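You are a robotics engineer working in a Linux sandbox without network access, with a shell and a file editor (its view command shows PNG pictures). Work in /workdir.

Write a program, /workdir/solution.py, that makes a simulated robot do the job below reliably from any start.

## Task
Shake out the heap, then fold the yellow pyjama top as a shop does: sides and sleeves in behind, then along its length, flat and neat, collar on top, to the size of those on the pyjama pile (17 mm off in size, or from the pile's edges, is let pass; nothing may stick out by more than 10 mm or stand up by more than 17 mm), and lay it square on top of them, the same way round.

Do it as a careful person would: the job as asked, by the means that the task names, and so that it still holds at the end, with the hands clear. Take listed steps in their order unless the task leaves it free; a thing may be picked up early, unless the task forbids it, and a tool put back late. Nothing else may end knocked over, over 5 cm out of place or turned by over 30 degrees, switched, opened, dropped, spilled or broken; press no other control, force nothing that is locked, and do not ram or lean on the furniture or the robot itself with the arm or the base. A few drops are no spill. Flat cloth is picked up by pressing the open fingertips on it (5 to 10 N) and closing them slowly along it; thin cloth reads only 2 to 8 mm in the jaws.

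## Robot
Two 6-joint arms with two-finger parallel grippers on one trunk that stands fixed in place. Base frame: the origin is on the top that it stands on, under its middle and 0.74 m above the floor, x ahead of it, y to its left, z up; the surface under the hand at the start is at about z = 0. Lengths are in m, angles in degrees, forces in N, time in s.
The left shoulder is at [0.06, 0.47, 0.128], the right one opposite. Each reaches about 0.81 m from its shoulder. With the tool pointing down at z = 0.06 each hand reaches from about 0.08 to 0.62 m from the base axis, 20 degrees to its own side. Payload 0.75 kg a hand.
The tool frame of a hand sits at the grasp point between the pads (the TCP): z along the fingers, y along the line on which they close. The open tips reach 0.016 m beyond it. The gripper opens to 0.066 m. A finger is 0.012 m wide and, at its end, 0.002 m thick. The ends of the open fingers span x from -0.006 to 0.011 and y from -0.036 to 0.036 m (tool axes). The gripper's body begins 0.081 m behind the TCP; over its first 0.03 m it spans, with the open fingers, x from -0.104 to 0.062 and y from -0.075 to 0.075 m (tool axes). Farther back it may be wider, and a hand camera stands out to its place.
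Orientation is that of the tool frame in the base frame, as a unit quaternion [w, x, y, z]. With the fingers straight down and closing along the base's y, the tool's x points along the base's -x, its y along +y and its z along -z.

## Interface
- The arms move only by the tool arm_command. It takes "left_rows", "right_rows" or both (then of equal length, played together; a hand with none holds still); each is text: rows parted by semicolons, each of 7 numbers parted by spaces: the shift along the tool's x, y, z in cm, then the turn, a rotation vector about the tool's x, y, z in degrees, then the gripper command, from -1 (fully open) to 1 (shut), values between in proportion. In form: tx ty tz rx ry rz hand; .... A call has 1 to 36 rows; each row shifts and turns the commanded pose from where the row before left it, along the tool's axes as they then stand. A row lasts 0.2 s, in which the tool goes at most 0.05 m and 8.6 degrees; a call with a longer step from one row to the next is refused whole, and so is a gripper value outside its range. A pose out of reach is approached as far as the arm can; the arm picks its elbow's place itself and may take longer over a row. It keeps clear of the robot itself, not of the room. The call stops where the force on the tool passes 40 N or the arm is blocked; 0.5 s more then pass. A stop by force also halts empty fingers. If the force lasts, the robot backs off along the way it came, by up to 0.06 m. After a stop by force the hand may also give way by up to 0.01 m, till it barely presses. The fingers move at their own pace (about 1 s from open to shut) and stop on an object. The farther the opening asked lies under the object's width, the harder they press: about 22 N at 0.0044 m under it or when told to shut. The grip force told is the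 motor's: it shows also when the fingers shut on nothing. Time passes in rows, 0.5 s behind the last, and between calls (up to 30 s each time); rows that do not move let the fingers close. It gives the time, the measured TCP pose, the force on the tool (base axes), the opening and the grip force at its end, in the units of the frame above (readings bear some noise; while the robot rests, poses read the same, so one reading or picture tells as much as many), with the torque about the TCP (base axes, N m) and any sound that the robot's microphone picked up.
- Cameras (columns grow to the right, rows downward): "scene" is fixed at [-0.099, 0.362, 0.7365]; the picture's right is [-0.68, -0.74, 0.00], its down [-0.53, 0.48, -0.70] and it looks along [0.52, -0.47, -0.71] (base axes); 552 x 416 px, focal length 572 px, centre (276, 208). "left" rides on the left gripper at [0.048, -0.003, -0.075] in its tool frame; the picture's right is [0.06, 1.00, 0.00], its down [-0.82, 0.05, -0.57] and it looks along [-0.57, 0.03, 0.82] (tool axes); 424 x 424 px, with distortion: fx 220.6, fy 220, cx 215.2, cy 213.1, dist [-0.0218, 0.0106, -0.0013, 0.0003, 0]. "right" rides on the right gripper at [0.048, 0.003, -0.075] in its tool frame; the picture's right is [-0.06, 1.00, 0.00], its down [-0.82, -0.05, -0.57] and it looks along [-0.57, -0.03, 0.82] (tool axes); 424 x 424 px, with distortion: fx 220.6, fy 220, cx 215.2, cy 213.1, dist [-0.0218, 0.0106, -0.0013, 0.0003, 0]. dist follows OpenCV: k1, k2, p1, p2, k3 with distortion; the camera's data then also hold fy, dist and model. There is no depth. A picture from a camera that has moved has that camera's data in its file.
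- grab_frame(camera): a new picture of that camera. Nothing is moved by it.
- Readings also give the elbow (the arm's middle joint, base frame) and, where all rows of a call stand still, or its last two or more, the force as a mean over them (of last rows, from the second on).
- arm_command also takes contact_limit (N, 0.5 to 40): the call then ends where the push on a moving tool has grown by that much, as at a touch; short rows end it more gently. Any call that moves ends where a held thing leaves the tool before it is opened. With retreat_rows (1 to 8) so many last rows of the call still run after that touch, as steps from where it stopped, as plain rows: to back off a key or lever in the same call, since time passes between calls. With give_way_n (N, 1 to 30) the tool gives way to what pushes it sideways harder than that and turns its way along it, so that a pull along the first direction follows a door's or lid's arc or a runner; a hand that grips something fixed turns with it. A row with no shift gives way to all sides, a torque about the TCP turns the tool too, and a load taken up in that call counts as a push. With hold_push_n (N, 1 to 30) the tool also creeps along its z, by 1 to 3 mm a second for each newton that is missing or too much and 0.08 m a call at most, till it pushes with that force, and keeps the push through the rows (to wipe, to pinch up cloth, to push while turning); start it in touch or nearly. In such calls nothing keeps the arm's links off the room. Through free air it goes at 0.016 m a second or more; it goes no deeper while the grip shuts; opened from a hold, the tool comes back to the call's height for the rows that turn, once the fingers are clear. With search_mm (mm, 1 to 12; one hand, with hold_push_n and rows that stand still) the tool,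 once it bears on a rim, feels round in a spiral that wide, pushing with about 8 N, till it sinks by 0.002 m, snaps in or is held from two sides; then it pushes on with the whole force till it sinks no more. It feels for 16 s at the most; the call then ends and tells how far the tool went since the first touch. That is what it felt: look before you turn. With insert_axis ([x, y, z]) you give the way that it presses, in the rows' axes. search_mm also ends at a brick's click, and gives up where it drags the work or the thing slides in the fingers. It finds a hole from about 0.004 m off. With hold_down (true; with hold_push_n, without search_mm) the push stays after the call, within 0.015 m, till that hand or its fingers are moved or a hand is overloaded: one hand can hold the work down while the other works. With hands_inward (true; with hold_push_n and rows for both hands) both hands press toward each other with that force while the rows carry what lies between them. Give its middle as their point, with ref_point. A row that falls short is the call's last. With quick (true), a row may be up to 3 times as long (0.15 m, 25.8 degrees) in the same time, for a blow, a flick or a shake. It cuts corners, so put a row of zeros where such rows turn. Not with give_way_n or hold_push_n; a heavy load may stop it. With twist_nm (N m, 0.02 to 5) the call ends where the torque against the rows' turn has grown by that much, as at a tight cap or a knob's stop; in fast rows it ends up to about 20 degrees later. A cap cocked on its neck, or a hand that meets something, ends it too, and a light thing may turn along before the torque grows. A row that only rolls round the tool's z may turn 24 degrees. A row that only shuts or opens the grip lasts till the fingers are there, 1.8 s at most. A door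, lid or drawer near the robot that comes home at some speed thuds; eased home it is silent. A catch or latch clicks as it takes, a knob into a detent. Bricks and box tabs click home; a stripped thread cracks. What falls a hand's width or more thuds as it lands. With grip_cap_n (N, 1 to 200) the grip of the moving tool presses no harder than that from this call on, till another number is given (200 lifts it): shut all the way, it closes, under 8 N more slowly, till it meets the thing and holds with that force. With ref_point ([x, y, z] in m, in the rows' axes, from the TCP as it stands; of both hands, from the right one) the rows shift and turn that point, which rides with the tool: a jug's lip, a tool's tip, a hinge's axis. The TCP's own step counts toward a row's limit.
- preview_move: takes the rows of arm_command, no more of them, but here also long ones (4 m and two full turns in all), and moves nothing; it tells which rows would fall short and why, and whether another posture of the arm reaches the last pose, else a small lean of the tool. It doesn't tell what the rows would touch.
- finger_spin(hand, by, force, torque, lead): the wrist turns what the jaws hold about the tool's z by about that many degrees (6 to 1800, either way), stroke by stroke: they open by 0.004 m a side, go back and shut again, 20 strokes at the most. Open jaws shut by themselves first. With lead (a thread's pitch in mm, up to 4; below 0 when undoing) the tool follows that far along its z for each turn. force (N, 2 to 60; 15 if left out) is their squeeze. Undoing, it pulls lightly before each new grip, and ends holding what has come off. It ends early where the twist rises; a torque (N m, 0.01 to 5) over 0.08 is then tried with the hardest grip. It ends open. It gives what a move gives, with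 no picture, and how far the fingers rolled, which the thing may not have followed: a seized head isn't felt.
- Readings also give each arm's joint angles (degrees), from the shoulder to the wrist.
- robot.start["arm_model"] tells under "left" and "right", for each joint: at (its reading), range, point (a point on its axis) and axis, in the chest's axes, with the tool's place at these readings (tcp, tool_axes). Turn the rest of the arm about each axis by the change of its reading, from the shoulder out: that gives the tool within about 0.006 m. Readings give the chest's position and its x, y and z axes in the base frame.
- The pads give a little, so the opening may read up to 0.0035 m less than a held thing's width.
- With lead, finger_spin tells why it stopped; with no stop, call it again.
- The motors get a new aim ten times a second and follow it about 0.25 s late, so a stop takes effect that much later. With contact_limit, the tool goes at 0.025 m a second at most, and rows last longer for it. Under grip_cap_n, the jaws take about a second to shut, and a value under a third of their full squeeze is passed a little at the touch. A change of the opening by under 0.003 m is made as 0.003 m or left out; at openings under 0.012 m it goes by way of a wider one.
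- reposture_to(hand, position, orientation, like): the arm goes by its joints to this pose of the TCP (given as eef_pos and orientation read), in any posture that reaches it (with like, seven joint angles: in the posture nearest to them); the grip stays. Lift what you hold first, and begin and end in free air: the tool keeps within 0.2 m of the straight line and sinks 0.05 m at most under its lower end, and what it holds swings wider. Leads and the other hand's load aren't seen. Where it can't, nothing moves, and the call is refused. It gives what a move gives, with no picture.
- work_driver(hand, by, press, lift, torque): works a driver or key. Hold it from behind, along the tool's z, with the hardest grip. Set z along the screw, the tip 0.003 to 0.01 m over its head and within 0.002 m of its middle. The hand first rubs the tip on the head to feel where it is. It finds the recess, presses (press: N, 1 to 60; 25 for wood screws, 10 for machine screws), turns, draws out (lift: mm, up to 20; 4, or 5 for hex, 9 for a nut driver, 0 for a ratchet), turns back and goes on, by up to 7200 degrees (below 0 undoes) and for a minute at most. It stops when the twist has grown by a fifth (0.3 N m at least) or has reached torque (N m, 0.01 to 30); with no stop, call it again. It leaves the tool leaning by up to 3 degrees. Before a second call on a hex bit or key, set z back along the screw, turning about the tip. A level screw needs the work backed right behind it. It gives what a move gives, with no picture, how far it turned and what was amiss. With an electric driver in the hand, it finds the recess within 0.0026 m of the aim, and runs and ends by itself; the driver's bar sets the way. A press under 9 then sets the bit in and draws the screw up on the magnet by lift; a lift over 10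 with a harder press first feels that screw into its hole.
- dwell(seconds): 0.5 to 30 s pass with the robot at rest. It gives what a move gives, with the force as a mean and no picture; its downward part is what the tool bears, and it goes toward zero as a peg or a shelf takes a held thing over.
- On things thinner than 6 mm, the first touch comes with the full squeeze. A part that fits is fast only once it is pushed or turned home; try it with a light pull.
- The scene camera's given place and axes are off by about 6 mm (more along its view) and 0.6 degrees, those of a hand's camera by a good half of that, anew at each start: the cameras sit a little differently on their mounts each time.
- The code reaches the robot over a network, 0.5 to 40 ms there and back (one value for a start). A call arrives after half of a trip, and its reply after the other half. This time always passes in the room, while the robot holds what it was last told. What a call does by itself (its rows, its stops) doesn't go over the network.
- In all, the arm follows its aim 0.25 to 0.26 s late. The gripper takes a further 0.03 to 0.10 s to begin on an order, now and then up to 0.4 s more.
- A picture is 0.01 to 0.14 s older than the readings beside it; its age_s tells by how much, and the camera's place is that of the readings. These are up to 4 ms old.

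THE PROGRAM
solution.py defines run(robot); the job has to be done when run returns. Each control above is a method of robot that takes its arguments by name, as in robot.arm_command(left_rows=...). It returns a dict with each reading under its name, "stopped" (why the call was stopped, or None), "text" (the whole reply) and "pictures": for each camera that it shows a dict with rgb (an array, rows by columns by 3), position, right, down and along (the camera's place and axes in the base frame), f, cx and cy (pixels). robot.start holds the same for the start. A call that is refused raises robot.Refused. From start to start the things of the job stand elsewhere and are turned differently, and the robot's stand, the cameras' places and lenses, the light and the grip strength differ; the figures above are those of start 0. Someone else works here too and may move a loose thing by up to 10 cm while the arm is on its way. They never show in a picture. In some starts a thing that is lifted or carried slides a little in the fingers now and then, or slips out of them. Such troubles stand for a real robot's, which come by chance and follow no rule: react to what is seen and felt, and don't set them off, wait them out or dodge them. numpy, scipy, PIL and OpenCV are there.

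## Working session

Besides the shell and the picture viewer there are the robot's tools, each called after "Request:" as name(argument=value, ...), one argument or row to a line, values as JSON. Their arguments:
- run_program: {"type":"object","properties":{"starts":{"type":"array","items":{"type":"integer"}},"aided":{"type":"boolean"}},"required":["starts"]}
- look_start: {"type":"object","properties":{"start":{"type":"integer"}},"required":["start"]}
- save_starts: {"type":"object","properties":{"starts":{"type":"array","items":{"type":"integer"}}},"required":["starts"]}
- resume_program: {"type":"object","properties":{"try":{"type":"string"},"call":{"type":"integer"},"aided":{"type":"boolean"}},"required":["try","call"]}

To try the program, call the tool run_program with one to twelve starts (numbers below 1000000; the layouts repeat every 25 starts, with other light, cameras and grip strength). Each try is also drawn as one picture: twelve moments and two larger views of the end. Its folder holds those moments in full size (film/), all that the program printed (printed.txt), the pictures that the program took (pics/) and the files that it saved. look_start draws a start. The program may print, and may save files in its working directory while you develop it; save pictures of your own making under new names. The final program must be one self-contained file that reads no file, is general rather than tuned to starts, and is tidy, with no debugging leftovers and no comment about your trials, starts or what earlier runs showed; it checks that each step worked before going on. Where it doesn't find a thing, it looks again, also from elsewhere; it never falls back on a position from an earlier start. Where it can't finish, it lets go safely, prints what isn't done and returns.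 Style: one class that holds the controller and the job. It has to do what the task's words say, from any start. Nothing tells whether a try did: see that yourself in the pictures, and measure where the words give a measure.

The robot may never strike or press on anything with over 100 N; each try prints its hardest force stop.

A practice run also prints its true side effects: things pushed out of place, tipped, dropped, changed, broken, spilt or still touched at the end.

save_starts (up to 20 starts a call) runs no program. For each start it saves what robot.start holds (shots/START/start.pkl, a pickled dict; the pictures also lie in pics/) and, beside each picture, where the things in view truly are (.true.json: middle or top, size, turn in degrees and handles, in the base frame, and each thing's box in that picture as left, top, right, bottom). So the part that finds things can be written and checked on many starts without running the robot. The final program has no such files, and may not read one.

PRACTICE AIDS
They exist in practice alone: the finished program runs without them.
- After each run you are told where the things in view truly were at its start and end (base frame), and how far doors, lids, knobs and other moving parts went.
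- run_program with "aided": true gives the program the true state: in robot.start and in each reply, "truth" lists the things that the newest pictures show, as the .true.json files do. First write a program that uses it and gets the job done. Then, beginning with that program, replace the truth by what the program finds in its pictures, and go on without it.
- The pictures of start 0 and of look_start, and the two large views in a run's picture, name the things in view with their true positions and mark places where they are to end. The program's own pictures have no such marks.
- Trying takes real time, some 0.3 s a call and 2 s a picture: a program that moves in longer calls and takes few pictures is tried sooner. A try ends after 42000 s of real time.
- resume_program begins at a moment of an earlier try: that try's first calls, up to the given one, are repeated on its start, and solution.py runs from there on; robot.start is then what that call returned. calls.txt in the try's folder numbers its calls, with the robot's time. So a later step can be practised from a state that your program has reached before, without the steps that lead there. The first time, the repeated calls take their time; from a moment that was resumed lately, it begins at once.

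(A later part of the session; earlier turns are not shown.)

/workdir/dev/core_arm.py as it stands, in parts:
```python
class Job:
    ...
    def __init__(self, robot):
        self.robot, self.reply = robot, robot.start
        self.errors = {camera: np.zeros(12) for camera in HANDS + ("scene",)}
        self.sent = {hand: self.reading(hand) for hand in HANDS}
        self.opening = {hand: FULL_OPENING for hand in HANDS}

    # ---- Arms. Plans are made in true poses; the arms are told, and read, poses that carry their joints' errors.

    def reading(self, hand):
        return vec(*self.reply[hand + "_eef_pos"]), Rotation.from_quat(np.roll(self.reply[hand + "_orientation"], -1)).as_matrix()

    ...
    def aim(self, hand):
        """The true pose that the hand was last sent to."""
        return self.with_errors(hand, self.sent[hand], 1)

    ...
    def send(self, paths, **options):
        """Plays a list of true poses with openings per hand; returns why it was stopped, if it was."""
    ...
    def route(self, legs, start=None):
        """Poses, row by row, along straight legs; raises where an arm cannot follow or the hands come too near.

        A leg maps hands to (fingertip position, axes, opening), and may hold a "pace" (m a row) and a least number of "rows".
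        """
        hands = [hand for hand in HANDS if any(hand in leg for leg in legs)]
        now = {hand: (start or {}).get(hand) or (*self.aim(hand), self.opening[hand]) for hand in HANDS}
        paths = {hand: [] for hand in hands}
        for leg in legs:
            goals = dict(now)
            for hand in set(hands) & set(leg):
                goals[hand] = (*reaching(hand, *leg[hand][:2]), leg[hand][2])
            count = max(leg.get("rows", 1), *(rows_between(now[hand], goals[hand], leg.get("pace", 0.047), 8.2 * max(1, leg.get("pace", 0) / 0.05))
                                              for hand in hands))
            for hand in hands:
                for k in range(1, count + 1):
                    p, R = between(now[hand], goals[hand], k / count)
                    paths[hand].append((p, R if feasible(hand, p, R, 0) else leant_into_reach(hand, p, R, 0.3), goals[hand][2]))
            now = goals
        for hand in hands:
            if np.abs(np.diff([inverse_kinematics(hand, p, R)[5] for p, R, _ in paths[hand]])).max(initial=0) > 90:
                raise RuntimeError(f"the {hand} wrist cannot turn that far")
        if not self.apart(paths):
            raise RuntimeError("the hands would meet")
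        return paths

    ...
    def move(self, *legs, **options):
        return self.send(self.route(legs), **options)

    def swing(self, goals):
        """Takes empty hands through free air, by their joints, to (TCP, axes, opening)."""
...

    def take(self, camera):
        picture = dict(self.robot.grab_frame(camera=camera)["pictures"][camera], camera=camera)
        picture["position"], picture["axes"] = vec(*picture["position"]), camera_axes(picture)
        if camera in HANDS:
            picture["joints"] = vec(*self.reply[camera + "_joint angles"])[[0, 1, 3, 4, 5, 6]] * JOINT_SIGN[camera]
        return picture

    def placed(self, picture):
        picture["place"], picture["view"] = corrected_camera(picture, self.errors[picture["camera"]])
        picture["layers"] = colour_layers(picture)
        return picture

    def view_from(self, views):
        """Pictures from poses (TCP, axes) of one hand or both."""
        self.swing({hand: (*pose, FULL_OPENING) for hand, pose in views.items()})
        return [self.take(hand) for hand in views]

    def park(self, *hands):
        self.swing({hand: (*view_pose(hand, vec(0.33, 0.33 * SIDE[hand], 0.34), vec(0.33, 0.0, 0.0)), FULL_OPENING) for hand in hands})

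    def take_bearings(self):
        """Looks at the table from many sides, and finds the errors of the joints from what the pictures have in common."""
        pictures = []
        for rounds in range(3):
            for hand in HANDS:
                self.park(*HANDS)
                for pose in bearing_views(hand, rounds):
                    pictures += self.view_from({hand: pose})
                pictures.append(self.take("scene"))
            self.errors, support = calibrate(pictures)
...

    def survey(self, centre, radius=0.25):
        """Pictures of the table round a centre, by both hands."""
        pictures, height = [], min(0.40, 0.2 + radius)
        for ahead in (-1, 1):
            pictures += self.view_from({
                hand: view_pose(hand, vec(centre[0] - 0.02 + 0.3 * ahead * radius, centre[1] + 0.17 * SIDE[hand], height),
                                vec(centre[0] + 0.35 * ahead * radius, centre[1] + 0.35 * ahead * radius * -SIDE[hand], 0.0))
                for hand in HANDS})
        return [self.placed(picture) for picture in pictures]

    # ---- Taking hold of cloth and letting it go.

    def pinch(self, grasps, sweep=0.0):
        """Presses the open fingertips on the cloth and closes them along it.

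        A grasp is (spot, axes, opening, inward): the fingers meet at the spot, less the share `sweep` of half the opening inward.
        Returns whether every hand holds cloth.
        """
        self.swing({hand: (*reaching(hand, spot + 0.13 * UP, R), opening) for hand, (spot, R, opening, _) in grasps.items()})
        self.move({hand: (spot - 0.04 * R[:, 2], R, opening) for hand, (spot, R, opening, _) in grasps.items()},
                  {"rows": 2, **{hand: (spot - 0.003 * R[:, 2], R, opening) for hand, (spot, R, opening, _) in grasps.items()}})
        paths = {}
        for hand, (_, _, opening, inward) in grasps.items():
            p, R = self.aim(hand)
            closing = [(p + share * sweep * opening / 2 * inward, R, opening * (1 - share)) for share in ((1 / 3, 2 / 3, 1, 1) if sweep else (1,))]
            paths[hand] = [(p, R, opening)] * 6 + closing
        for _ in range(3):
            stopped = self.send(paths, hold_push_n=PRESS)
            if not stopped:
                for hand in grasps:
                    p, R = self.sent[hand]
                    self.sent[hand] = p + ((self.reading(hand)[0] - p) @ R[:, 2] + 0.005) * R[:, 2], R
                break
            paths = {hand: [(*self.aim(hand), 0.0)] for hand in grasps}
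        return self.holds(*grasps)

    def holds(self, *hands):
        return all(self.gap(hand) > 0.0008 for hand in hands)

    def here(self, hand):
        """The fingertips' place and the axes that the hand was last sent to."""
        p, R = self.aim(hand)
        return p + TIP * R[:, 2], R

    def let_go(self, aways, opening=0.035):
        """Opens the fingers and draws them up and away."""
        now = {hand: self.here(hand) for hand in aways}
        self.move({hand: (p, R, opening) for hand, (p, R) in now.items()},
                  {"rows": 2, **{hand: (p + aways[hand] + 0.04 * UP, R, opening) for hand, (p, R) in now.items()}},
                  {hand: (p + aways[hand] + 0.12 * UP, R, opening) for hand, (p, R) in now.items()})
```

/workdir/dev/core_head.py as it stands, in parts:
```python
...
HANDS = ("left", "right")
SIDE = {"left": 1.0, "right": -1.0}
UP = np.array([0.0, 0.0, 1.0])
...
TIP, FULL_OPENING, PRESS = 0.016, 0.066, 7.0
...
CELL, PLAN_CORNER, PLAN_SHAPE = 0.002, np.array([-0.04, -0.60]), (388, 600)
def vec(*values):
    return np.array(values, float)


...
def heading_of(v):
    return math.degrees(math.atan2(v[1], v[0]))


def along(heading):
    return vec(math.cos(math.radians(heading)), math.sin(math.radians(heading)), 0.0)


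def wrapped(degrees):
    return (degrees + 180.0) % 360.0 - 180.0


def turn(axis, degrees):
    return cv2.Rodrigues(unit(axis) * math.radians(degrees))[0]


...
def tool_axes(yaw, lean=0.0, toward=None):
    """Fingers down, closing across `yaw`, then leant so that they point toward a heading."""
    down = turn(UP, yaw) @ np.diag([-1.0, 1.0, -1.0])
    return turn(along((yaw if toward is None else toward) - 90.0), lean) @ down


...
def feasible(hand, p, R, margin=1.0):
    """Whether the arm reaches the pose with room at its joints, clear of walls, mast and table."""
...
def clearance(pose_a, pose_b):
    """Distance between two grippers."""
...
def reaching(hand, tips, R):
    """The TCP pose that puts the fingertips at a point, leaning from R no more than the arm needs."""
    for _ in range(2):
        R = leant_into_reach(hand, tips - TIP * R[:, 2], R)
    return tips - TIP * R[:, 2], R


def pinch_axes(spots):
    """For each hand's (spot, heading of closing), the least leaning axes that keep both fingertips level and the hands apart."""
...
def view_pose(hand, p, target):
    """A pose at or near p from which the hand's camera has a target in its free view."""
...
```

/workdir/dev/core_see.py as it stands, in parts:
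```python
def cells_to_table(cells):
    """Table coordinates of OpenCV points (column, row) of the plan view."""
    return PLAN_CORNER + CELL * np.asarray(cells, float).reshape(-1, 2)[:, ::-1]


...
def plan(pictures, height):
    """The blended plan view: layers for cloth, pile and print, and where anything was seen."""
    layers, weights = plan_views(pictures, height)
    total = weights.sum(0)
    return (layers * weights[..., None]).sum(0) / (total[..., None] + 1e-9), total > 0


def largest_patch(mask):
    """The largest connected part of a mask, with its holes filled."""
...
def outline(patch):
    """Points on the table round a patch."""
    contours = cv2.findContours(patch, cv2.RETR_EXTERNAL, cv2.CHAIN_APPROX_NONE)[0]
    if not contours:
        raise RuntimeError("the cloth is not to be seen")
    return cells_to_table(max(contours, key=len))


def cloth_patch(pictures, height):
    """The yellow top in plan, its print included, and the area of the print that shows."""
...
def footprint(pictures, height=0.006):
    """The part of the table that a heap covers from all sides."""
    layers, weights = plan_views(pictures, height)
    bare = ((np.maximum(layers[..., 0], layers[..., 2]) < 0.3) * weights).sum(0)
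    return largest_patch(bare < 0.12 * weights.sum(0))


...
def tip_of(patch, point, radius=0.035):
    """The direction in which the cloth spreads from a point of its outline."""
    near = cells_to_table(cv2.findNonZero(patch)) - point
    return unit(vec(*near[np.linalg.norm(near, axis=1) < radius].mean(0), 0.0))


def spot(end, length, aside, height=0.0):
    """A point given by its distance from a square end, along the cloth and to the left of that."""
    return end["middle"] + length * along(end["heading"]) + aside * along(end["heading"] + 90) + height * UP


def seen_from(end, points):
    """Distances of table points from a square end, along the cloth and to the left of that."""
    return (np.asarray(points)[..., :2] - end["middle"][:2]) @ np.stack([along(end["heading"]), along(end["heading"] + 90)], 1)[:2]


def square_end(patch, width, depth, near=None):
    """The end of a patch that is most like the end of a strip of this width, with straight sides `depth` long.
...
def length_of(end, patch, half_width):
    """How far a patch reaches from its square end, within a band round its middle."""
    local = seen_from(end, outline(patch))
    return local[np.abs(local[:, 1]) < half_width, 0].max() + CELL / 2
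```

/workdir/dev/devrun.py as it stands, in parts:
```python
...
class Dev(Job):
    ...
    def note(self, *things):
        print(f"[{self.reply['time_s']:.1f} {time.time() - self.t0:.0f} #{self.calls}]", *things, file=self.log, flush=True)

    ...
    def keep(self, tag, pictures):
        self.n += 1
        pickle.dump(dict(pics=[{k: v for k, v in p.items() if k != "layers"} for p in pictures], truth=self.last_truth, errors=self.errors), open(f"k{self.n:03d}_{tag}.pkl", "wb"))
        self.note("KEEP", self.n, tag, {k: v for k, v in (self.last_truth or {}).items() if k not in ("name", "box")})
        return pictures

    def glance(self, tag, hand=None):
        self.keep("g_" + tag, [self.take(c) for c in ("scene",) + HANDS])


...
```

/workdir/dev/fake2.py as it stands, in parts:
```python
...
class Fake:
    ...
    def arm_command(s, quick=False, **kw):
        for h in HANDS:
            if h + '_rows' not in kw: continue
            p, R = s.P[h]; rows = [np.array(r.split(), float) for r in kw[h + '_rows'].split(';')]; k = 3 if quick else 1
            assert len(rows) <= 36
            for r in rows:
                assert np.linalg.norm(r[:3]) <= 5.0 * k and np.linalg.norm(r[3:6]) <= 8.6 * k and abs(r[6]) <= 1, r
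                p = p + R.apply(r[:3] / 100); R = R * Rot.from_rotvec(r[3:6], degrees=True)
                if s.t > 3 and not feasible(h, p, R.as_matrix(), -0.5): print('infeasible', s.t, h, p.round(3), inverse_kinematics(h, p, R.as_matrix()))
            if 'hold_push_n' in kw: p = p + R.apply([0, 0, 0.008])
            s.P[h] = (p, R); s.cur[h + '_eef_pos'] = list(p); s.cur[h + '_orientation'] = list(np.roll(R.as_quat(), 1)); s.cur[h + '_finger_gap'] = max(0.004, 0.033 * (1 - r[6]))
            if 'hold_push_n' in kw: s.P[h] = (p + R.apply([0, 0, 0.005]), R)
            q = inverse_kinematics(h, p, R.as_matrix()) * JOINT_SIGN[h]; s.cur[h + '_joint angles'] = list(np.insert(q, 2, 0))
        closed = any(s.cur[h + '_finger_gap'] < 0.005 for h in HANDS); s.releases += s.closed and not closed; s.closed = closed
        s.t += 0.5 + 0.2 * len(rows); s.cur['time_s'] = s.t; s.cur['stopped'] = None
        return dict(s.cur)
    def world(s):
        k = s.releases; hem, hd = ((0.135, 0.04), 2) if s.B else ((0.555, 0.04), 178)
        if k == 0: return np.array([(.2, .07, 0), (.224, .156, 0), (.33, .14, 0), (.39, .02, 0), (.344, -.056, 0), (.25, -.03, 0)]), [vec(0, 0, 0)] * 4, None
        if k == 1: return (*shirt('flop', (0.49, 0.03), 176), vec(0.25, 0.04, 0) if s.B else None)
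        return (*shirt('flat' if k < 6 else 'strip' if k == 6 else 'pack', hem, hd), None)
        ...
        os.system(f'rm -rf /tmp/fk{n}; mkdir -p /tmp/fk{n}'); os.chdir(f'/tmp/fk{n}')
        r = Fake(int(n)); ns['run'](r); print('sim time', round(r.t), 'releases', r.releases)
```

View /workdir/pics/v.png

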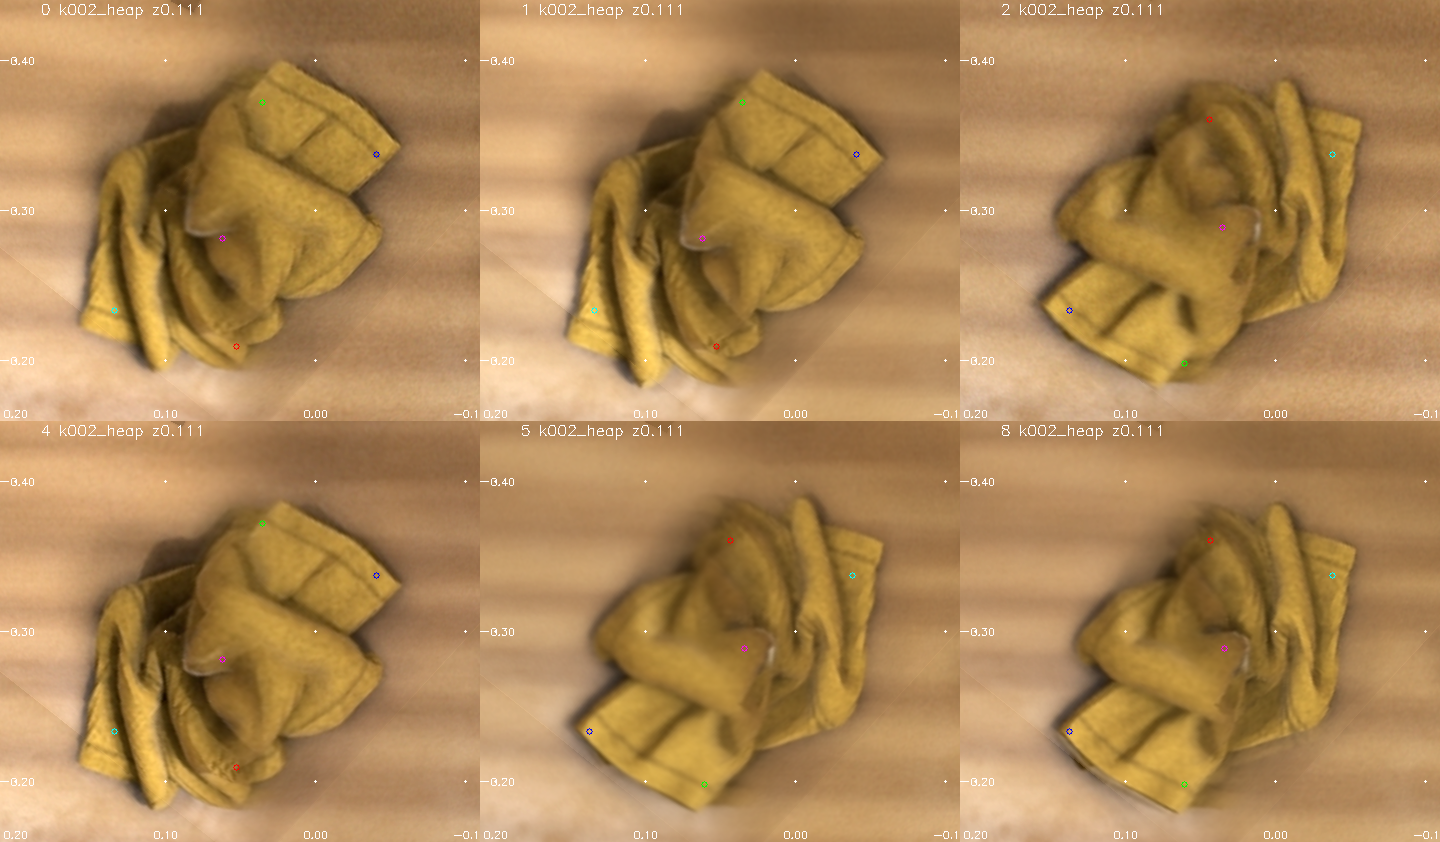

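```bash
cd /workdir
python3 - <<'E'
import re
s=open('dev/core_arm.py').read()
old=s[s.index("    def survey("):s.index("    # ---- Taking hold")]
new='''    def survey(self, centre, radius=0.25):
        """Pictures of the table round a centre, by both hands."""
        pictures, height = [], min(0.38, 0.18 + radius)
        for ahead, across in ((-1, -0.3), (0, 0.3), (1, 0.0)):
            pictures += self.view_from({
                hand: view_pose(hand, vec(centre[0] - 0.03 + 0.4 * ahead * radius, centre[1] + 0.17 * SIDE[hand], height),
                                vec(centre[0] + 0.55 * ahead * radius, centre[1] - across * radius * SIDE[hand], 0.0))
                for hand in HANDS})
        return [self.placed(picture) for picture in pictures]

'''
s=s.replace(old,new)
old=s[s.index("    def pinch("):s.index("    def holds(")]
new='''    def pinch(self, grasps, sweep=0.0, press=PRESS):
        """Presses the open fingertips on the cloth and closes them along it.

        A grasp is (spot, axes, opening, inward): the fingers meet at the spot, less the share `sweep` of half the opening inward.
        Returns whether every hand holds cloth.
        """
        self.swing({hand: (*reaching(hand, spot + 0.13 * UP, R), opening) for hand, (spot, R, opening, _) in grasps.items()})
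        self.move({hand: (spot + 0.04 * UP, R, opening) for hand, (spot, R, opening, _) in grasps.items()},
                  {"rows": 2, **{hand: (spot + 0.003 * UP, R, opening) for hand, (spot, R, opening, _) in grasps.items()}})
        for hand, (_, _, opening, inward) in grasps.items():
            p, R = self.aim(hand)
            closing = [(p + share * sweep * opening / 2 * inward, R, opening * (1 - share)) for share in ((1 / 3, 2 / 3, 1, 1) if sweep else (1,))]
            path, way = [(p, R, opening)] * 6 + closing, -R[2] if self.v["axis"] else UP
            for _ in range(3):
                if not self.send({hand: path}, hold_push_n=press, **({"insert_axis": way.round(4).tolist()} if self.v["axis"] else {})):
                    p, R = self.sent[hand]
                    self.sent[hand] = p + ((self.reading(hand)[0] - p) @ (R @ way) + 0.005) * (R @ way), R
                    break
                path = [(*self.aim(hand), 0.0)]
        return self.holds(*grasps)

'''
s=s.replace(old,new)
open('dev/core_arm.py','w').write(s)
E
cat > dev/x2.py <<'E'
    # ---- experiment

    def pile(self, pictures):
        layers = plan(pictures, 0.04)[0]
        patch = largest_patch(layers[..., 1] > 0.5)
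        centre = cells_to_table(cv2.findNonZero(patch)).mean(0)
        moon = cells_to_table(cv2.findNonZero(patch * (layers[..., 2] > 0.5).astype(np.uint8))).mean(0)
        end = square_end(patch, 0.18, 0.17, heading_of(centre - moon))
        end["length"], end["outline"] = length_of(end, patch, 0.09), outline(patch)
        return end

    def pair(self, centre, span, axes, opening=0.0, **more):
        return {**more, **{hand: (vec(*centre) + SIDE[hand] * span / 2 * along(90), axes[hand], opening) for hand in HANDS}}

    def shake(self, x, y, z, span, axes):
        self.move(*(self.pair((x + dx, y, z), span, axes, pace=0.15) for dx in (0.06, -0.06, 0.06, -0.06, 0.0)), quick=True)

    def grab(self, grasps, sweep, press=PRESS):
        if not self.pinch(grasps, sweep, press):
            self.glance("missed"); raise RuntimeError("NOT HELD")

    def raise_held(self, hands, height):
        return {"rows": 2, **{hand: (self.here(hand)[0] + height * UP, self.here(hand)[1], 0.0) for hand in hands}}

    def spread_heap(self, pictures):
        patch = footprint(pictures)
        hull = cv2.convexHull(outline(patch).astype(np.float32)).reshape(-1, 2).astype(float)
        ends = sorted(max(itertools.combinations(hull, 2), key=lambda two: np.linalg.norm(two[0] - two[1])), key=lambda p: -p[1])
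        inward = {hand: tip_of(patch, end) for hand, end in zip(HANDS, ends)}
        spots = {hand: vec(*end, 0) + self.v["heap_inset"] * inward[hand] for hand, end in zip(HANDS, ends)}
        axes = pinch_axes({hand: (spots[hand], heading_of(inward[hand]) + 90) for hand in HANDS})
        self.note("ends", ends, inward)
        self.grab({hand: (spots[hand], axes[hand], 0.038, inward[hand]) for hand in HANDS}, 0)
        axes = {hand: turn(UP, wrapped(2 * (90 - heading_of(inward[hand]))) / 2) @ axes[hand] for hand in HANDS}
        y = 0.04
        self.move(self.raise_held(HANDS, 0.06), self.pair((0.33, y, 0.25), 0.30, axes), self.pair((0.38, y, 0.45), 0.43, axes))
        self.shake(0.38, y, 0.45, 0.43, axes)
        self.move(self.pair((0.58, y, 0.38), 0.43, axes), self.pair((0.55, y, 0.31), 0.43, axes), self.pair((0.21, y, 0.02), 0.43, axes))
        self.let_go({hand: 0.03 * SIDE[hand] * along(90) for hand in HANDS})

    def hang_and_lay(self, span, axes, hang, away, pile, tag, collar_last):
        beside = pile["outline"][np.abs(pile["outline"][:, 0] - (0.47 if away == collar_last else 0.22)) < 0.14]
        y = max(0.025, beside[:, 1].max(initial=-1) + 0.29)
        x0, x1, way = (0.085, 0.53, 1) if away else (0.61, 0.16, -1)
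        x = 0.3 if away else 0.45
        self.move(self.raise_held(HANDS, 0.05), self.pair((x, y, hang + 0.04), span, axes))
        self.shake(x, y, hang + 0.04, span, axes)
        self.move(self.pair((x0, y, hang + 0.02), span, axes, rows=7), self.pair((x0, y, hang + 0.02), span, axes, rows=3))
        self.glance(tag + "hang")
        self.move(self.pair((x0 + way * 0.03, y, hang - 0.03), span, axes, rows=2),
                  self.pair((x1 - way * 0.03, y, 0.035), span, axes, pace=0.04), self.pair((x1, y, 0.008), span, axes, rows=2))
        self.let_go({hand: 0.02 * way * along(0) for hand in HANDS})

    def sides_of(self, end):
        far = abs(end["heading"]) > 90
        return {"left": -1 if far else 1, "right": 1 if far else -1}

    def lay_by_hem(self, end, pile):
        sides, inward = self.sides_of(end), along(end["heading"])
        if self.v["hem"] == "along":
            half = end["width"] / 2 - 0.014
            spots = {hand: spot(end, 0.002, sides[hand] * half) for hand in HANDS}
            ways = {hand: inward for hand in HANDS}
        else:
            half = end["width"] / 2 - 0.02
            spots = {hand: spot(end, 0.014, sides[hand] * (half + 0.02)) for hand in HANDS}
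            ways = {hand: -sides[hand] * along(end["heading"] + 90) for hand in HANDS}
        axes = pinch_axes({hand: (spots[hand], heading_of(ways[hand])) for hand in HANDS})
        self.grab({hand: (spots[hand], axes[hand], 0.04, ways[hand]) for hand in HANDS}, 1)
        axes = {hand: turn(UP, 90 - heading_of(spots["left"] - spots["right"])) @ axes[hand] for hand in HANDS}
        away = abs(end["heading"]) < 90
        self.hang_and_lay(2 * half + 0.012, axes, 0.44, away, pile, "h", False)
        return 180.0 if away else 0.0

    def lay_by_shoulders(self, end, patch, face_up, pile):
        sides, inward, half = self.sides_of(end), -along(end["heading"]), self.v["sh_half"]
        local = seen_from(end, outline(patch))
        reach = {hand: local[np.abs(local[:, 1] - sides[hand] * half) < 0.004, 0].max() for hand in HANDS}
        self.note("shoulders", reach)
        spots = {hand: spot(end, reach[hand] + 0.02 - self.v["sh_inset"], sides[hand] * half) for hand in HANDS}
        axes = pinch_axes({hand: (spots[hand], end["heading"]) for hand in HANDS})
        self.grab({hand: (spots[hand], axes[hand], 0.04, inward) for hand in HANDS}, 1)
        axes = {hand: tool_axes(90 * np.sign(heading_of(-axes[hand][:, 0])), 22, -90 * SIDE[hand]) for hand in HANDS}
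        away = (abs(end["heading"]) < 90) != face_up
        self.hang_and_lay(2 * half + self.v["sh_taut"], axes, 0.40, away, pile, "s", True)
        return 0.0 if away else 180.0

    def arc(self, start, goal, R, rise):
        return [(start + (goal - start) * (1 - math.cos(a)) / 2 + rise * math.sin(a) * UP, R, 0.0) for a in np.linspace(0, math.pi, 6)[1:]]

    def flip_point(self, end, length, aside, side, tag, nominal=None):
        """aside: distance of the inner finger from the middle line"""
        hand, fold = "left" if spot(end, 0, side)[1] > end["middle"][1] else "right", 0.0975
        inward = -side * along(end["heading"] + 90)
        centre = spot(end, length, side * (aside + 0.02))
        R = pinch_axes({hand: (centre, heading_of(inward))})[hand]
        self.park(*HANDS)
        self.grab({hand: (centre, R, 0.04, inward)}, 1)
        length, aside = nominal or (length, aside)
        legs = self.arc(self.here(hand)[0], spot(end, length, side * (2 * fold - aside), 0.012), R, 0.55 * (aside - fold) + 0.012)
        self.move(*({hand: leg} for leg in legs), {hand: legs[-1]})
        self.let_go({hand: 0.015 * inward}, 0.028)

    def cuff(self, end, patch, side):
        local = seen_from(end, outline(patch)) * (1, side)
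        tip = local[local[:, 1] > local[:, 1].max() - 0.004].mean(0)
        self.note("cuff", tip)
        if self.v["cuff"] == "corner":
            return tip[0] - 0.008, tip[1] - 0.02
        length = tip[0] - 0.035
        return length, local[np.abs(local[:, 0] - length) < 0.004, 1].max() - 0.02

    def look(self, tag, centre, radius, height):
        return cloth_patch(self.keep(tag, self.survey(centre, radius)), height)

    def fold_sides(self, end, patch):
        first = {"c": 0.02, "m": 0.11}.get(self.v["order"][0])
        cuffs = {side: self.cuff(end, patch, side) for side in (1, -1)}
        if first:
            for side in (1, -1):
                self.flip_point(end, first, end["width"] / 2 - 0.02, side, "c")
            patch = self.look("corners", spot(end, 0.21, 0), 0.22, 0.005)[0]
        for side in (1, -1):
            self.flip_point(end, *self.cuff(end, patch, side), side, "s", cuffs[side])

    def fold_length(self, end):
        sides, mode, L = self.sides_of(end), self.v["length"], end["length"]
        inward, half = along(end["heading"]), end["width"] / 2 - 0.022
        hem_half = L - 0.229 - 0.012
        crease = L - 0.229 + 0.002
        if mode == "one":
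            sides, half = {"right" if end["middle"][1] < 0.03 else "left": 0}, 0
        held = L - 0.045 if mode == "collar" else 0.025
        if mode == "collar":
            inward = -inward
        ways = {hand: -sides[hand] * along(end["heading"] + 90) if mode == "across" else inward for hand in sides}
        spots = {hand: spot(end, held, sides[hand] * half) - 0.022 * ways[hand] for hand in sides}
        axes = pinch_axes({hand: (spots[hand], heading_of(ways[hand])) for hand in sides})
        self.park(*HANDS)
        self.grab({hand: (spots[hand], axes[hand], 0.044, ways[hand]) for hand in sides}, 1)
        goal = 2 * crease - held + (0.014 if mode == "collar" else -0.006)
        arcs = {hand: self.arc(self.here(hand)[0], spot(end, goal, sides[hand] * half, 0.02), axes[hand], 0.125) for hand in sides}
        self.move(*({"pace": 0.04, **{hand: arcs[hand][k] for hand in sides}} for k in (0, 1)))
        self.glance("len_up")
        self.move(*({"pace": 0.04, **{hand: arcs[hand][k] for hand in sides}} for k in (2, 3, 4, 4)))
        self.let_go({hand: 0.015 * inward for hand in sides}, 0.03)

    def carry(self, pack, pile, flip):
        hand, L = "right", pack["length"]
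        inset, opening, top = self.v["c_inset"], self.v["c_inset"] + 0.018, 0.042
        out, out2 = pack["heading"] + 180, pile["heading"] + 180
        n, n2, hang = along(out), along(out2), L - inset
        centre = spot(pack, inset - opening / 2, 0)
        goal = spot(pile, pile["length"] / 2 - L / 2 + inset, 0)
        first = pinch_axes({hand: (centre, out)})[hand]
        self.park(*HANDS)
        twist = wrapped(out2 - out - 180 * flip)
        for R, twist in itertools.product((first, first @ turn(UP, 180)), (twist, twist - math.copysign(360, twist))):
            lifted = centre - 0.7 * hang * n + (hang + top + 0.05) * UP
            over = goal - (hang + 0.02) * n2 + (hang + top + 0.04) * UP
            level = turn(UP, twist) @ tool_axes(heading_of(R[:, 1]) - 90)
            legs = [{"rows": 2, hand: (centre - 0.03 * n + 0.05 * UP, R, 0.0)}, {hand: (lifted, R, 0.0)}]
            legs += [{"pace": 0.04, hand: (lifted + s * (over - lifted), turn(UP, s * twist) @ tool_axes(heading_of(R[:, 1]) - 90), 0.0)} for s in (1 / 3, 2 / 3, 1)]
            down = [{"pace": 0.03, hand: (goal - 0.025 * n2 + (top + 0.035) * UP, level, 0.0)}, {"rows": 2, hand: (goal + (top + 0.012) * UP, level, 0.0)}]
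            try:
                if not feasible(hand, centre - TIP * R[:, 2], R): continue
                self.route(legs + down, {hand: (centre - TIP * R[:, 2], R, 0.0)})
                break
            except RuntimeError as e:
                self.note("carry option", e)
        self.grab({hand: (centre, R, opening, -n)}, self.v["c_sweep"], self.v["c_press"])
        self.move(*legs[:2]); self.glance("pack_up")
        self.move(*legs[2:]); self.glance("pack_over")
        self.move(*down); self.glance("pack_down")
        self.let_go({hand: 0.01 * n2})

    def look_at_pile(self, centre):
        pictures = []
        for offset in ((-0.1, 0.0), (0.0, 0.09), (-0.02, -0.1), (0.05, 0.0)):
            pictures += self.view_from({"right": view_pose("right", vec(centre[0] + offset[0], centre[1] + offset[1], 0.32), vec(*centre[:2], 0.04))})
        return [self.placed(p) for p in pictures]

    def work(self):
        pictures = self.take_bearings()
        pile = self.pile(pictures)
        pile = self.pile(self.keep("pile", self.look_at_pile(spot(pile, 0.11, 0))))
        self.note("pile", {k: v for k, v in pile.items() if k != "outline"}, spot(pile, pile["length"] / 2, 0))
        self.spread_heap(pictures + self.keep("heap", self.survey((0.29, 0.05), 0.12)))
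        patch, white = self.look("lay1", (0.34, 0.04), 0.25, 0.002)
        end = square_end(patch, 0.325, 0.14); self.note("end", end, white.sum() * CELL ** 2)
        near = self.lay_by_hem(end, pile)
        patch, white = self.look("lay2", (0.35, 0.04), 0.25, 0.002)
        end = square_end(patch, 0.325, 0.22, near); end["length"] = length_of(end, patch, 0.085); self.note("end", end, white.sum() * CELL ** 2)
        near = self.lay_by_shoulders(end, patch, white.sum() * CELL ** 2 > 0.0008, pile)
        patch, white = self.look("lay3", (0.35, 0.04), 0.25, 0.002)
        end = square_end(patch, 0.325, 0.22, near); end["length"] = length_of(end, patch, 0.085); self.note("end", end, white.sum() * CELL ** 2)
        self.fold_sides(end, patch)
        patch, white = self.look("strip", spot(end, 0.21, 0), 0.22, 0.005)
        strip = square_end(patch, 0.19, 0.3, near); strip["length"] = length_of(strip, patch, 0.085); self.note("strip", strip)
        self.fold_length(strip)
        flip = self.v["length"] != "collar"
        patch, white = self.look("pack", spot(end, 0.32 if flip else 0.1, 0), 0.13, 0.008)
        pack = square_end(patch, 0.19, 0.17, near if flip else near + 180); pack["length"] = length_of(pack, patch, 0.085); self.note("pack", pack)
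        self.carry(pack, pile, flip)
        self.keep("final", self.look_at_pile(spot(pile, 0.11, 0)))
        self.park(*HANDS)


E
cat > dev/v2.py <<'E'

def variant(s):
    k = [0, 2, 1, 5, 3, 8, 4, 9, 6, 11, 7, 10].index(s)
    return dict(axis=k % 3 != 0, heap_inset=(0.016, 0.022)[k // 2 % 2], hem=("along", "across")[k // 4 % 2], sh_half=(0.115, 0.13)[k // 2 % 2], sh_inset=(0.016, 0.024)[k // 3 % 2],
                sh_taut=(0.004, 0.012)[k // 6], order=("cs", "s", "ms")[k // 2 % 3], cuff=("corner", "middle")[(k + k // 6) % 2],
                length=("two", "collar", "one", "across")[(k + k // 4) % 4], c_inset=(0.03, 0.042)[k // 3 % 2], c_sweep=1, c_press=(7, 10)[k % 2])
E
dev/mk x2.py devrun.py v2.py; sed -i "s/return (\*shirt('flat' if k < 6.*/if k == 2: return (*shirt('flat', (0.135, 0.04), 2), None if s.B else vec(0.42, 0.04, 0))\n        nf = 3 + (2 if s.v['order'] == 's' else 4)\n        if k > nf and s.v['length'] == 'collar': return (*shirt('pack', (hem[0] + (0.41 if s.B else -0.41), hem[1]), hd + 180), None)\n        return (*shirt('flat' if k < nf else 'strip' if k == nf else 'pack', hem, hd), None)/; s/r = Fake(int(n)); ns/r = Fake(int(n)); r.v = ns['variant'](int(n)); ns/" dev/fake2.py; time (python3 dev/fake2.py 0 1 2 3 4 5 > /tmp/a.txt 2>&1 & python3 dev/fake2.py 6 7 8 9 10 11 > /tmp/b.txt 2>&1; wait); cat /tmp/a.txt /tmp/b.txt | cut -c1-200
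```

```text
0 real 4
sim time 251 releases 9
infeasible 188.5500000000001 left [0.209 0.3   0.32 ] [-20.5243 -39.0581 113.2151 -32.4005  87.9368  21.9502]
1 real 4
sim time 219 releases 7
infeasible 224.55000000000018 left [0.213 0.3   0.314] [-21.4936 -37.5346 112.8018 -30.783   88.2939  21.507 ]
2 real 4
sim time 256 releases 9
3 real 4
sim time 250 releases 9
failed the hands would meet
4 real 3
sim time 209 releases 7
failed the hands would meet
5 real 3
sim time 181 releases 5
infeasible 187.75000000000009 left [0.209 0.299 0.32 ] [-20.6847 -39.0115 113.1892 -32.3484  87.8296  21.8774]
6 real 4
sim time 218 releases 7
infeasible 223.7500000000001 right [0.334 0.059 0.146] None
failed unsupported operand type(s) for *: 'NoneType' and 'float'
7 real 4
sim time 224 releases 8
infeasible 225.1500000000003 right [0.38  0.055 0.019] None
infeasible 225.1500000000003 right [0.38  0.055 0.019] None
failed unsupported operand type(s) for *: 'NoneType' and 'float'
8 real 4
sim time 225 releases 8
infeasible 205.50000000000014 right [ 0.138 -0.032  0.055] [ 77.6624  13.1909 109.8069   7.9519  37.8482 160.1705]
infeasible 205.50000000000014 right [ 0.138 -0.032  0.037] [ 77.6624  15.1844 111.0436   8.5857  34.6515 159.385 ]
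infeasible 205.50000000000014 right [ 0.138 -0.032  0.018] [ 77.6625  17.3437 112.0674   9.3474  31.5073 158.4762]
infeasible 209.30000000000015 right [ 0.138 -0.032  0.018] [ 77.6625  17.3437 112.0674   9.3474  31.5073 158.4762]
infeasible 209.30000000000015 right [ 0.138 -0.032  0.018] [ 77.6625  17.3437 112.0674   9.3474  31.5073 158.4762]
infeasible 209.30000000000015 right [ 0.138 -0.032  0.018] [ 77.6625  17.3437 112.0674   9.3474  31.5073 158.4762]
infeasible 209.30000000000015 right [ 0.138 -0.032  0.018] [ 77.6625  17.3437 112.0674   9.3474  31.5073 158.4762]
infeasible 209.30000000000015 right [ 0.138 -0.032  0.018] [ 77.6625  17.3437 112.0674   9.3474  31.5073 158.4762]
infeasible 209.30000000000015 right [ 0.138 -0.032  0.018] [ 77.6625  17.3437 112.0674   9.3474  31.5073 158.4762]
infeasible 229.55000000000027 right [0.367 0.06  0.019] [ 59.0243  67.1674  17.2142   2.6934  91.4018 -32.4489]
infeasible 229.55000000000027 right [0.367 0.06  0.019] [ 59.0243  67.1674  17.2142   2.6934  91.4018 -32.4489]
9 real 4
sim time 255 releases 9
10 real 4
sim time 248 releases 9
failed the hands would meet
11 real 3
sim time 184 releases 5
real	0m22.591s
user	0m42.104s
sys	0m2.330s
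```

```bash
cd /workdir; for s in 4 5 7 8 9 11; do echo == $s; head -1 /tmp/fk$s/log.txt | cut -c1-260; grep -E "carry option|pack \{|, in |Error" /tmp/fk$s/log.txt | cut -c1-200; done
```

```text
== 4
[0.0 0 #0] 4 {'axis': False, 'heap_inset': 0.022, 'hem': 'across', 'sh_half': 0.13, 'sh_inset': 0.016, 'sh_taut': 0.012, 'order': 'cs', 'cuff': 'middle', 'length': 'across', 'c_inset': 0.03, 'c_sweep': 1, 'c_press': 7}
  File "<string>", line 923, in run
  File "<string>", line 863, in work
  File "<string>", line 806, in fold_length
  File "<string>", line 558, in move
  File "<string>", line 549, in route
RuntimeError: the hands would meet
== 5
[0.0 0 #0] 5 {'axis': False, 'heap_inset': 0.022, 'hem': 'along', 'sh_half': 0.13, 'sh_inset': 0.024, 'sh_taut': 0.004, 'order': 's', 'cuff': 'middle', 'length': 'across', 'c_inset': 0.042, 'c_sweep': 1, 'c_press': 10}
  File "<string>", line 923, in run
  File "<string>", line 863, in work
  File "<string>", line 806, in fold_length
  File "<string>", line 558, in move
  File "<string>", line 549, in route
RuntimeError: the hands would meet
== 7
[0.0 0 #0] 7 {'axis': True, 'heap_inset': 0.022, 'hem': 'along', 'sh_half': 0.13, 'sh_inset': 0.024, 'sh_taut': 0.012, 'order': 'ms', 'cuff': 'middle', 'length': 'two', 'c_inset': 0.042, 'c_sweep': 1, 'c_press': 7}
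[222.0 3 #194] KEEP 11 pack {'own_corners': [[0.5347742130893385, -0.10938513160232685, 0.0], [0.5452440621000887, 0.1904321165034019, 0.0], [0.24391980952951461, 0.30101554569957434, 0.0], [0.2264700
[222.0 4 #194] pack {'middle': array([0.3484, 0.047 , 0.    ]), 'heading': 177.845261134351, 'width': 0.19781039682535026, 'fit': 0.9995979, 'length': 0.22188032487734358}
  File "<string>", line 923, in run
  File "<string>", line 867, in work
  File "<string>", line 834, in carry
  File "<string>", line 682, in grab
  File "<string>", line 634, in pinch
  File "<string>", line 576, in swing
  File "<string>", line 894, in send
  File "<string>", line 518, in send
  File "/workdir/dev/fake2.py", line 36, in arm_command
TypeError: unsupported operand type(s) for *: 'NoneType' and 'float'
== 8
[0.0 0 #0] 8 {'axis': True, 'heap_inset': 0.016, 'hem': 'across', 'sh_half': 0.115, 'sh_inset': 0.024, 'sh_taut': 0.004, 'order': 'ms', 'cuff': 'middle', 'length': 'one', 'c_inset': 0.042, 'c_sweep': 1, 'c_press': 10}
[219.2 4 #194] KEEP 11 pack {'own_corners': [[0.1447559378999113, 0.1904321165034019, 0.0], [0.15522578691066158, -0.10938513160232685, 0.0], [0.4635299388217359, -0.19867986780997363, 0.0], [0.446080
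[219.2 4 #194] pack {'middle': array([0.3395, 0.0475, 0.    ]), 'heading': 1.7709451381421673, 'width': 0.19742478913022277, 'fit': 0.999866, 'length': 0.22209504858782372}
[221.0 4 #195] carry option the right hand cannot reach [ 0.54 -0.26  0.28]
  File "<string>", line 923, in run
  File "<string>", line 867, in work
  File "<string>", line 834, in carry
  File "<string>", line 682, in grab
  File "<string>", line 642, in pinch
  File "<string>", line 894, in send
  File "<string>", line 518, in send
  File "/workdir/dev/fake2.py", line 36, in arm_command
TypeError: unsupported operand type(s) for *: 'NoneType' and 'float'
== 9
[0.0 0 #0] 9 {'axis': True, 'heap_inset': 0.022, 'hem': 'across', 'sh_half': 0.13, 'sh_inset': 0.016, 'sh_taut': 0.012, 'order': 'cs', 'cuff': 'corner', 'length': 'two', 'c_inset': 0.03, 'c_sweep': 1, 'c_press': 10}
[223.4 4 #194] KEEP 11 pack {'own_corners': [[0.1447559378999113, 0.1904321165034019, 0.0], [0.15522578691066158, -0.10938513160232685, 0.0], [0.4635299388217359, -0.19867986780997363, 0.0], [0.446080
[223.4 4 #194] pack {'middle': array([0.3394, 0.0479, 0.    ]), 'heading': 1.6376067316477645, 'width': 0.19690983867261752, 'fit': 0.9999007, 'length': 0.22220848771878007}
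[225.2 4 #195] carry option the right hand cannot reach [ 0.44 -0.22  0.29]
== 11
[0.0 0 #0] 11 {'axis': False, 'heap_inset': 0.016, 'hem': 'along', 'sh_half': 0.115, 'sh_inset': 0.024, 'sh_taut': 0.012, 'order': 's', 'cuff': 'corner', 'length': 'across', 'c_inset': 0.042, 'c_sweep': 1, 'c_press': 10}
  File "<string>", line 923, in run
  File "<string>", line 863, in work
  File "<string>", line 806, in fold_length
  File "<string>", line 558, in move
  File "<string>", line 549, in route
RuntimeError: the hands would meet
```

```bash
cd /workdir; python3 - <<'E'
s=open('dev/core_arm.py').read()
s=s.replace('''            for hand in set(hands) & set(leg):
                goals[hand] = (*reaching(hand, *leg[hand][:2]), leg[hand][2])
''','''            for lean in range(0, 45, 4):
                for hand in set(hands) & set(leg):
                    tips, R, opening = leg[hand]
                    goals[hand] = (*reaching(hand, tips, turn(along(-90 * SIDE[hand] - 90), lean) @ R), opening)
                if clearance(goals["left"][:2], goals["right"][:2]) > 0.03:
                    break
''')
s=s.replace('''    def park(self, *hands):
        self.swing({hand: (*view_pose(hand, vec(0.33, 0.33 * SIDE[hand], 0.34), vec(0.33, 0.0, 0.0)), FULL_OPENING) for hand in hands})
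''','''    def park(self, *hands):
        self.swing({hand: (*view_pose(hand, vec(0.33, 0.33 * SIDE[hand], 0.34), vec(0.33, 0.0, 0.0)), FULL_OPENING) for hand in hands})
        for hand in set(hands) & self.pressed:
            self.settle(hand)

    def settle(self, hand):
        """Restates the hand's aim outright, as pressing shifts it by an amount that is not told."""
        p, R = self.sent[hand]
        self.reply = self.robot.reposture_to(hand=hand, position=p.tolist(), orientation=np.roll(Rotation.from_matrix(R).as_quat(), 1).tolist(),
                                             like=list(self.reply[hand + "_joint angles"]))
        self.pressed.discard(hand)
''')
s=s.replace('''        self.opening = {hand: FULL_OPENING for hand in HANDS}
''','''        self.opening = {hand: FULL_OPENING for hand in HANDS}
        self.pressed = set()
''')
s=s.replace('''            p, R = self.aim(hand)
            closing =''','''            self.pressed.add(hand)
            p, R = self.aim(hand)
            closing =''')
open('dev/core_arm.py','w').write(s)
s=open('dev/devrun.py').read()
s=s.replace('''    def take(self''','''    def settle(self, hand):
        e0 = (1000 * (self.reading(hand)[0] - self.sent[hand][0])).round()
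        try:
            super().settle(hand); self.calls += 1
            self.note("  settle", hand, e0, (1000 * (self.reading(hand)[0] - self.sent[hand][0])).round(), self.reply["stopped"])
        except self.robot.Refused as e:
            self.note("  settle refused", e)

    def take(self''',1)
open('dev/devrun.py','w').write(s)
s=open('dev/fake2.py').read()
s=s.replace("p = p + R.apply([0, 0, 0.008])","p = p + 0.008 * R.apply(kw.get('insert_axis', [0, 0, 1]))").replace("(p + R.apply([0, 0, 0.005]), R)","(p + 0.005 * R.apply(kw.get('insert_axis', [0, 0, 1])), R)")
s=s.replace("    def world(s):","    def reposture_to(s, hand, position, orientation, like=None):\n        s.P[hand] = (np.array(position), Rot.from_quat(np.roll(orientation, -1))); s.t += 1\n        return dict(s.cur)\n    def world(s):")
open('dev/fake2.py','w').write(s)
s=open('dev/x2.py').read()
s=s.replace("        self.grab({hand: (spots[hand], axes[hand], 0.04, inward) for hand in HANDS}, 1)\n        axes = {hand: tool_axes","        self.park(*HANDS)\n        self.grab({hand: (spots[hand], axes[hand], 0.04, inward) for hand in HANDS}, 1)\n        axes = {hand: tool_axes")
open('dev/x2.py','w').write(s)
E
cat > dev/fk <<'E'
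#!/bin/bash
cd /workdir; python3 dev/fake2.py 0 1 2 3 4 5 > /tmp/a.txt 2>&1 & python3 dev/fake2.py 6 7 8 9 10 11 > /tmp/b.txt 2>&1; wait; cat /tmp/a.txt /tmp/b.txt | cut -c1-150 | uniq -w 25 | grep -v " real "
E
chmod +x dev/fk; dev/mk x2.py devrun.py v2.py; dev/fk
```

```text
sim time 264 releases 9
sim time 229 releases 7
sim time 269 releases 9
sim time 263 releases 9
failed the hands would meet
sim time 219 releases 7
failed the hands would meet
sim time 189 releases 5
sim time 228 releases 7
sim time 262 releases 9
sim time 261 releases 9
sim time 268 releases 9
sim time 261 releases 9
failed the hands would meet
sim time 192 releases 5
```

```bash
cd /workdir; sed -i 's/("two", "collar", "one", "across")\[(k + k \/\/ 4) % 4\]/("two", "collar", "one")[(k + k \/\/ 6) % 3]/' dev/v2.py; dev/mk x2.py devrun.py v2.py; dev/fk; python3 - <<'E'
exec(open('/workdir/dev/v2.py').read())
for s in range(12): print(s,*variant(s).values())
E
```

```text
sim time 264 releases 9
sim time 229 releases 7
sim time 269 releases 9
sim time 263 releases 9
sim time 263 releases 9
sim time 235 releases 7
sim time 234 releases 7
sim time 256 releases 9
sim time 261 releases 9
sim time 261 releases 9
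sim time 263 releases 9
sim time 239 releases 7
0 False 0.016 along 0.115 0.016 0.004 cs corner two 0.03 1 7
1 True 0.022 along 0.13 0.016 0.004 s corner one 0.03 1 7
2 True 0.016 along 0.115 0.016 0.004 cs middle collar 0.03 1 10
3 True 0.016 across 0.115 0.024 0.004 ms corner collar 0.042 1 7
4 False 0.022 across 0.13 0.016 0.012 cs middle collar 0.03 1 7
5 False 0.022 along 0.13 0.024 0.004 s middle two 0.042 1 10
6 True 0.016 along 0.115 0.016 0.012 s middle two 0.03 1 7
7 True 0.022 along 0.13 0.024 0.012 ms middle one 0.042 1 7
8 True 0.016 across 0.115 0.024 0.004 ms middle one 0.042 1 10
9 True 0.022 across 0.13 0.016 0.012 cs corner one 0.03 1 10
10 True 0.022 along 0.13 0.024 0.012 ms corner two 0.042 1 10
11 False 0.016 along 0.115 0.024 0.012 s corner collar 0.042 1 10
```

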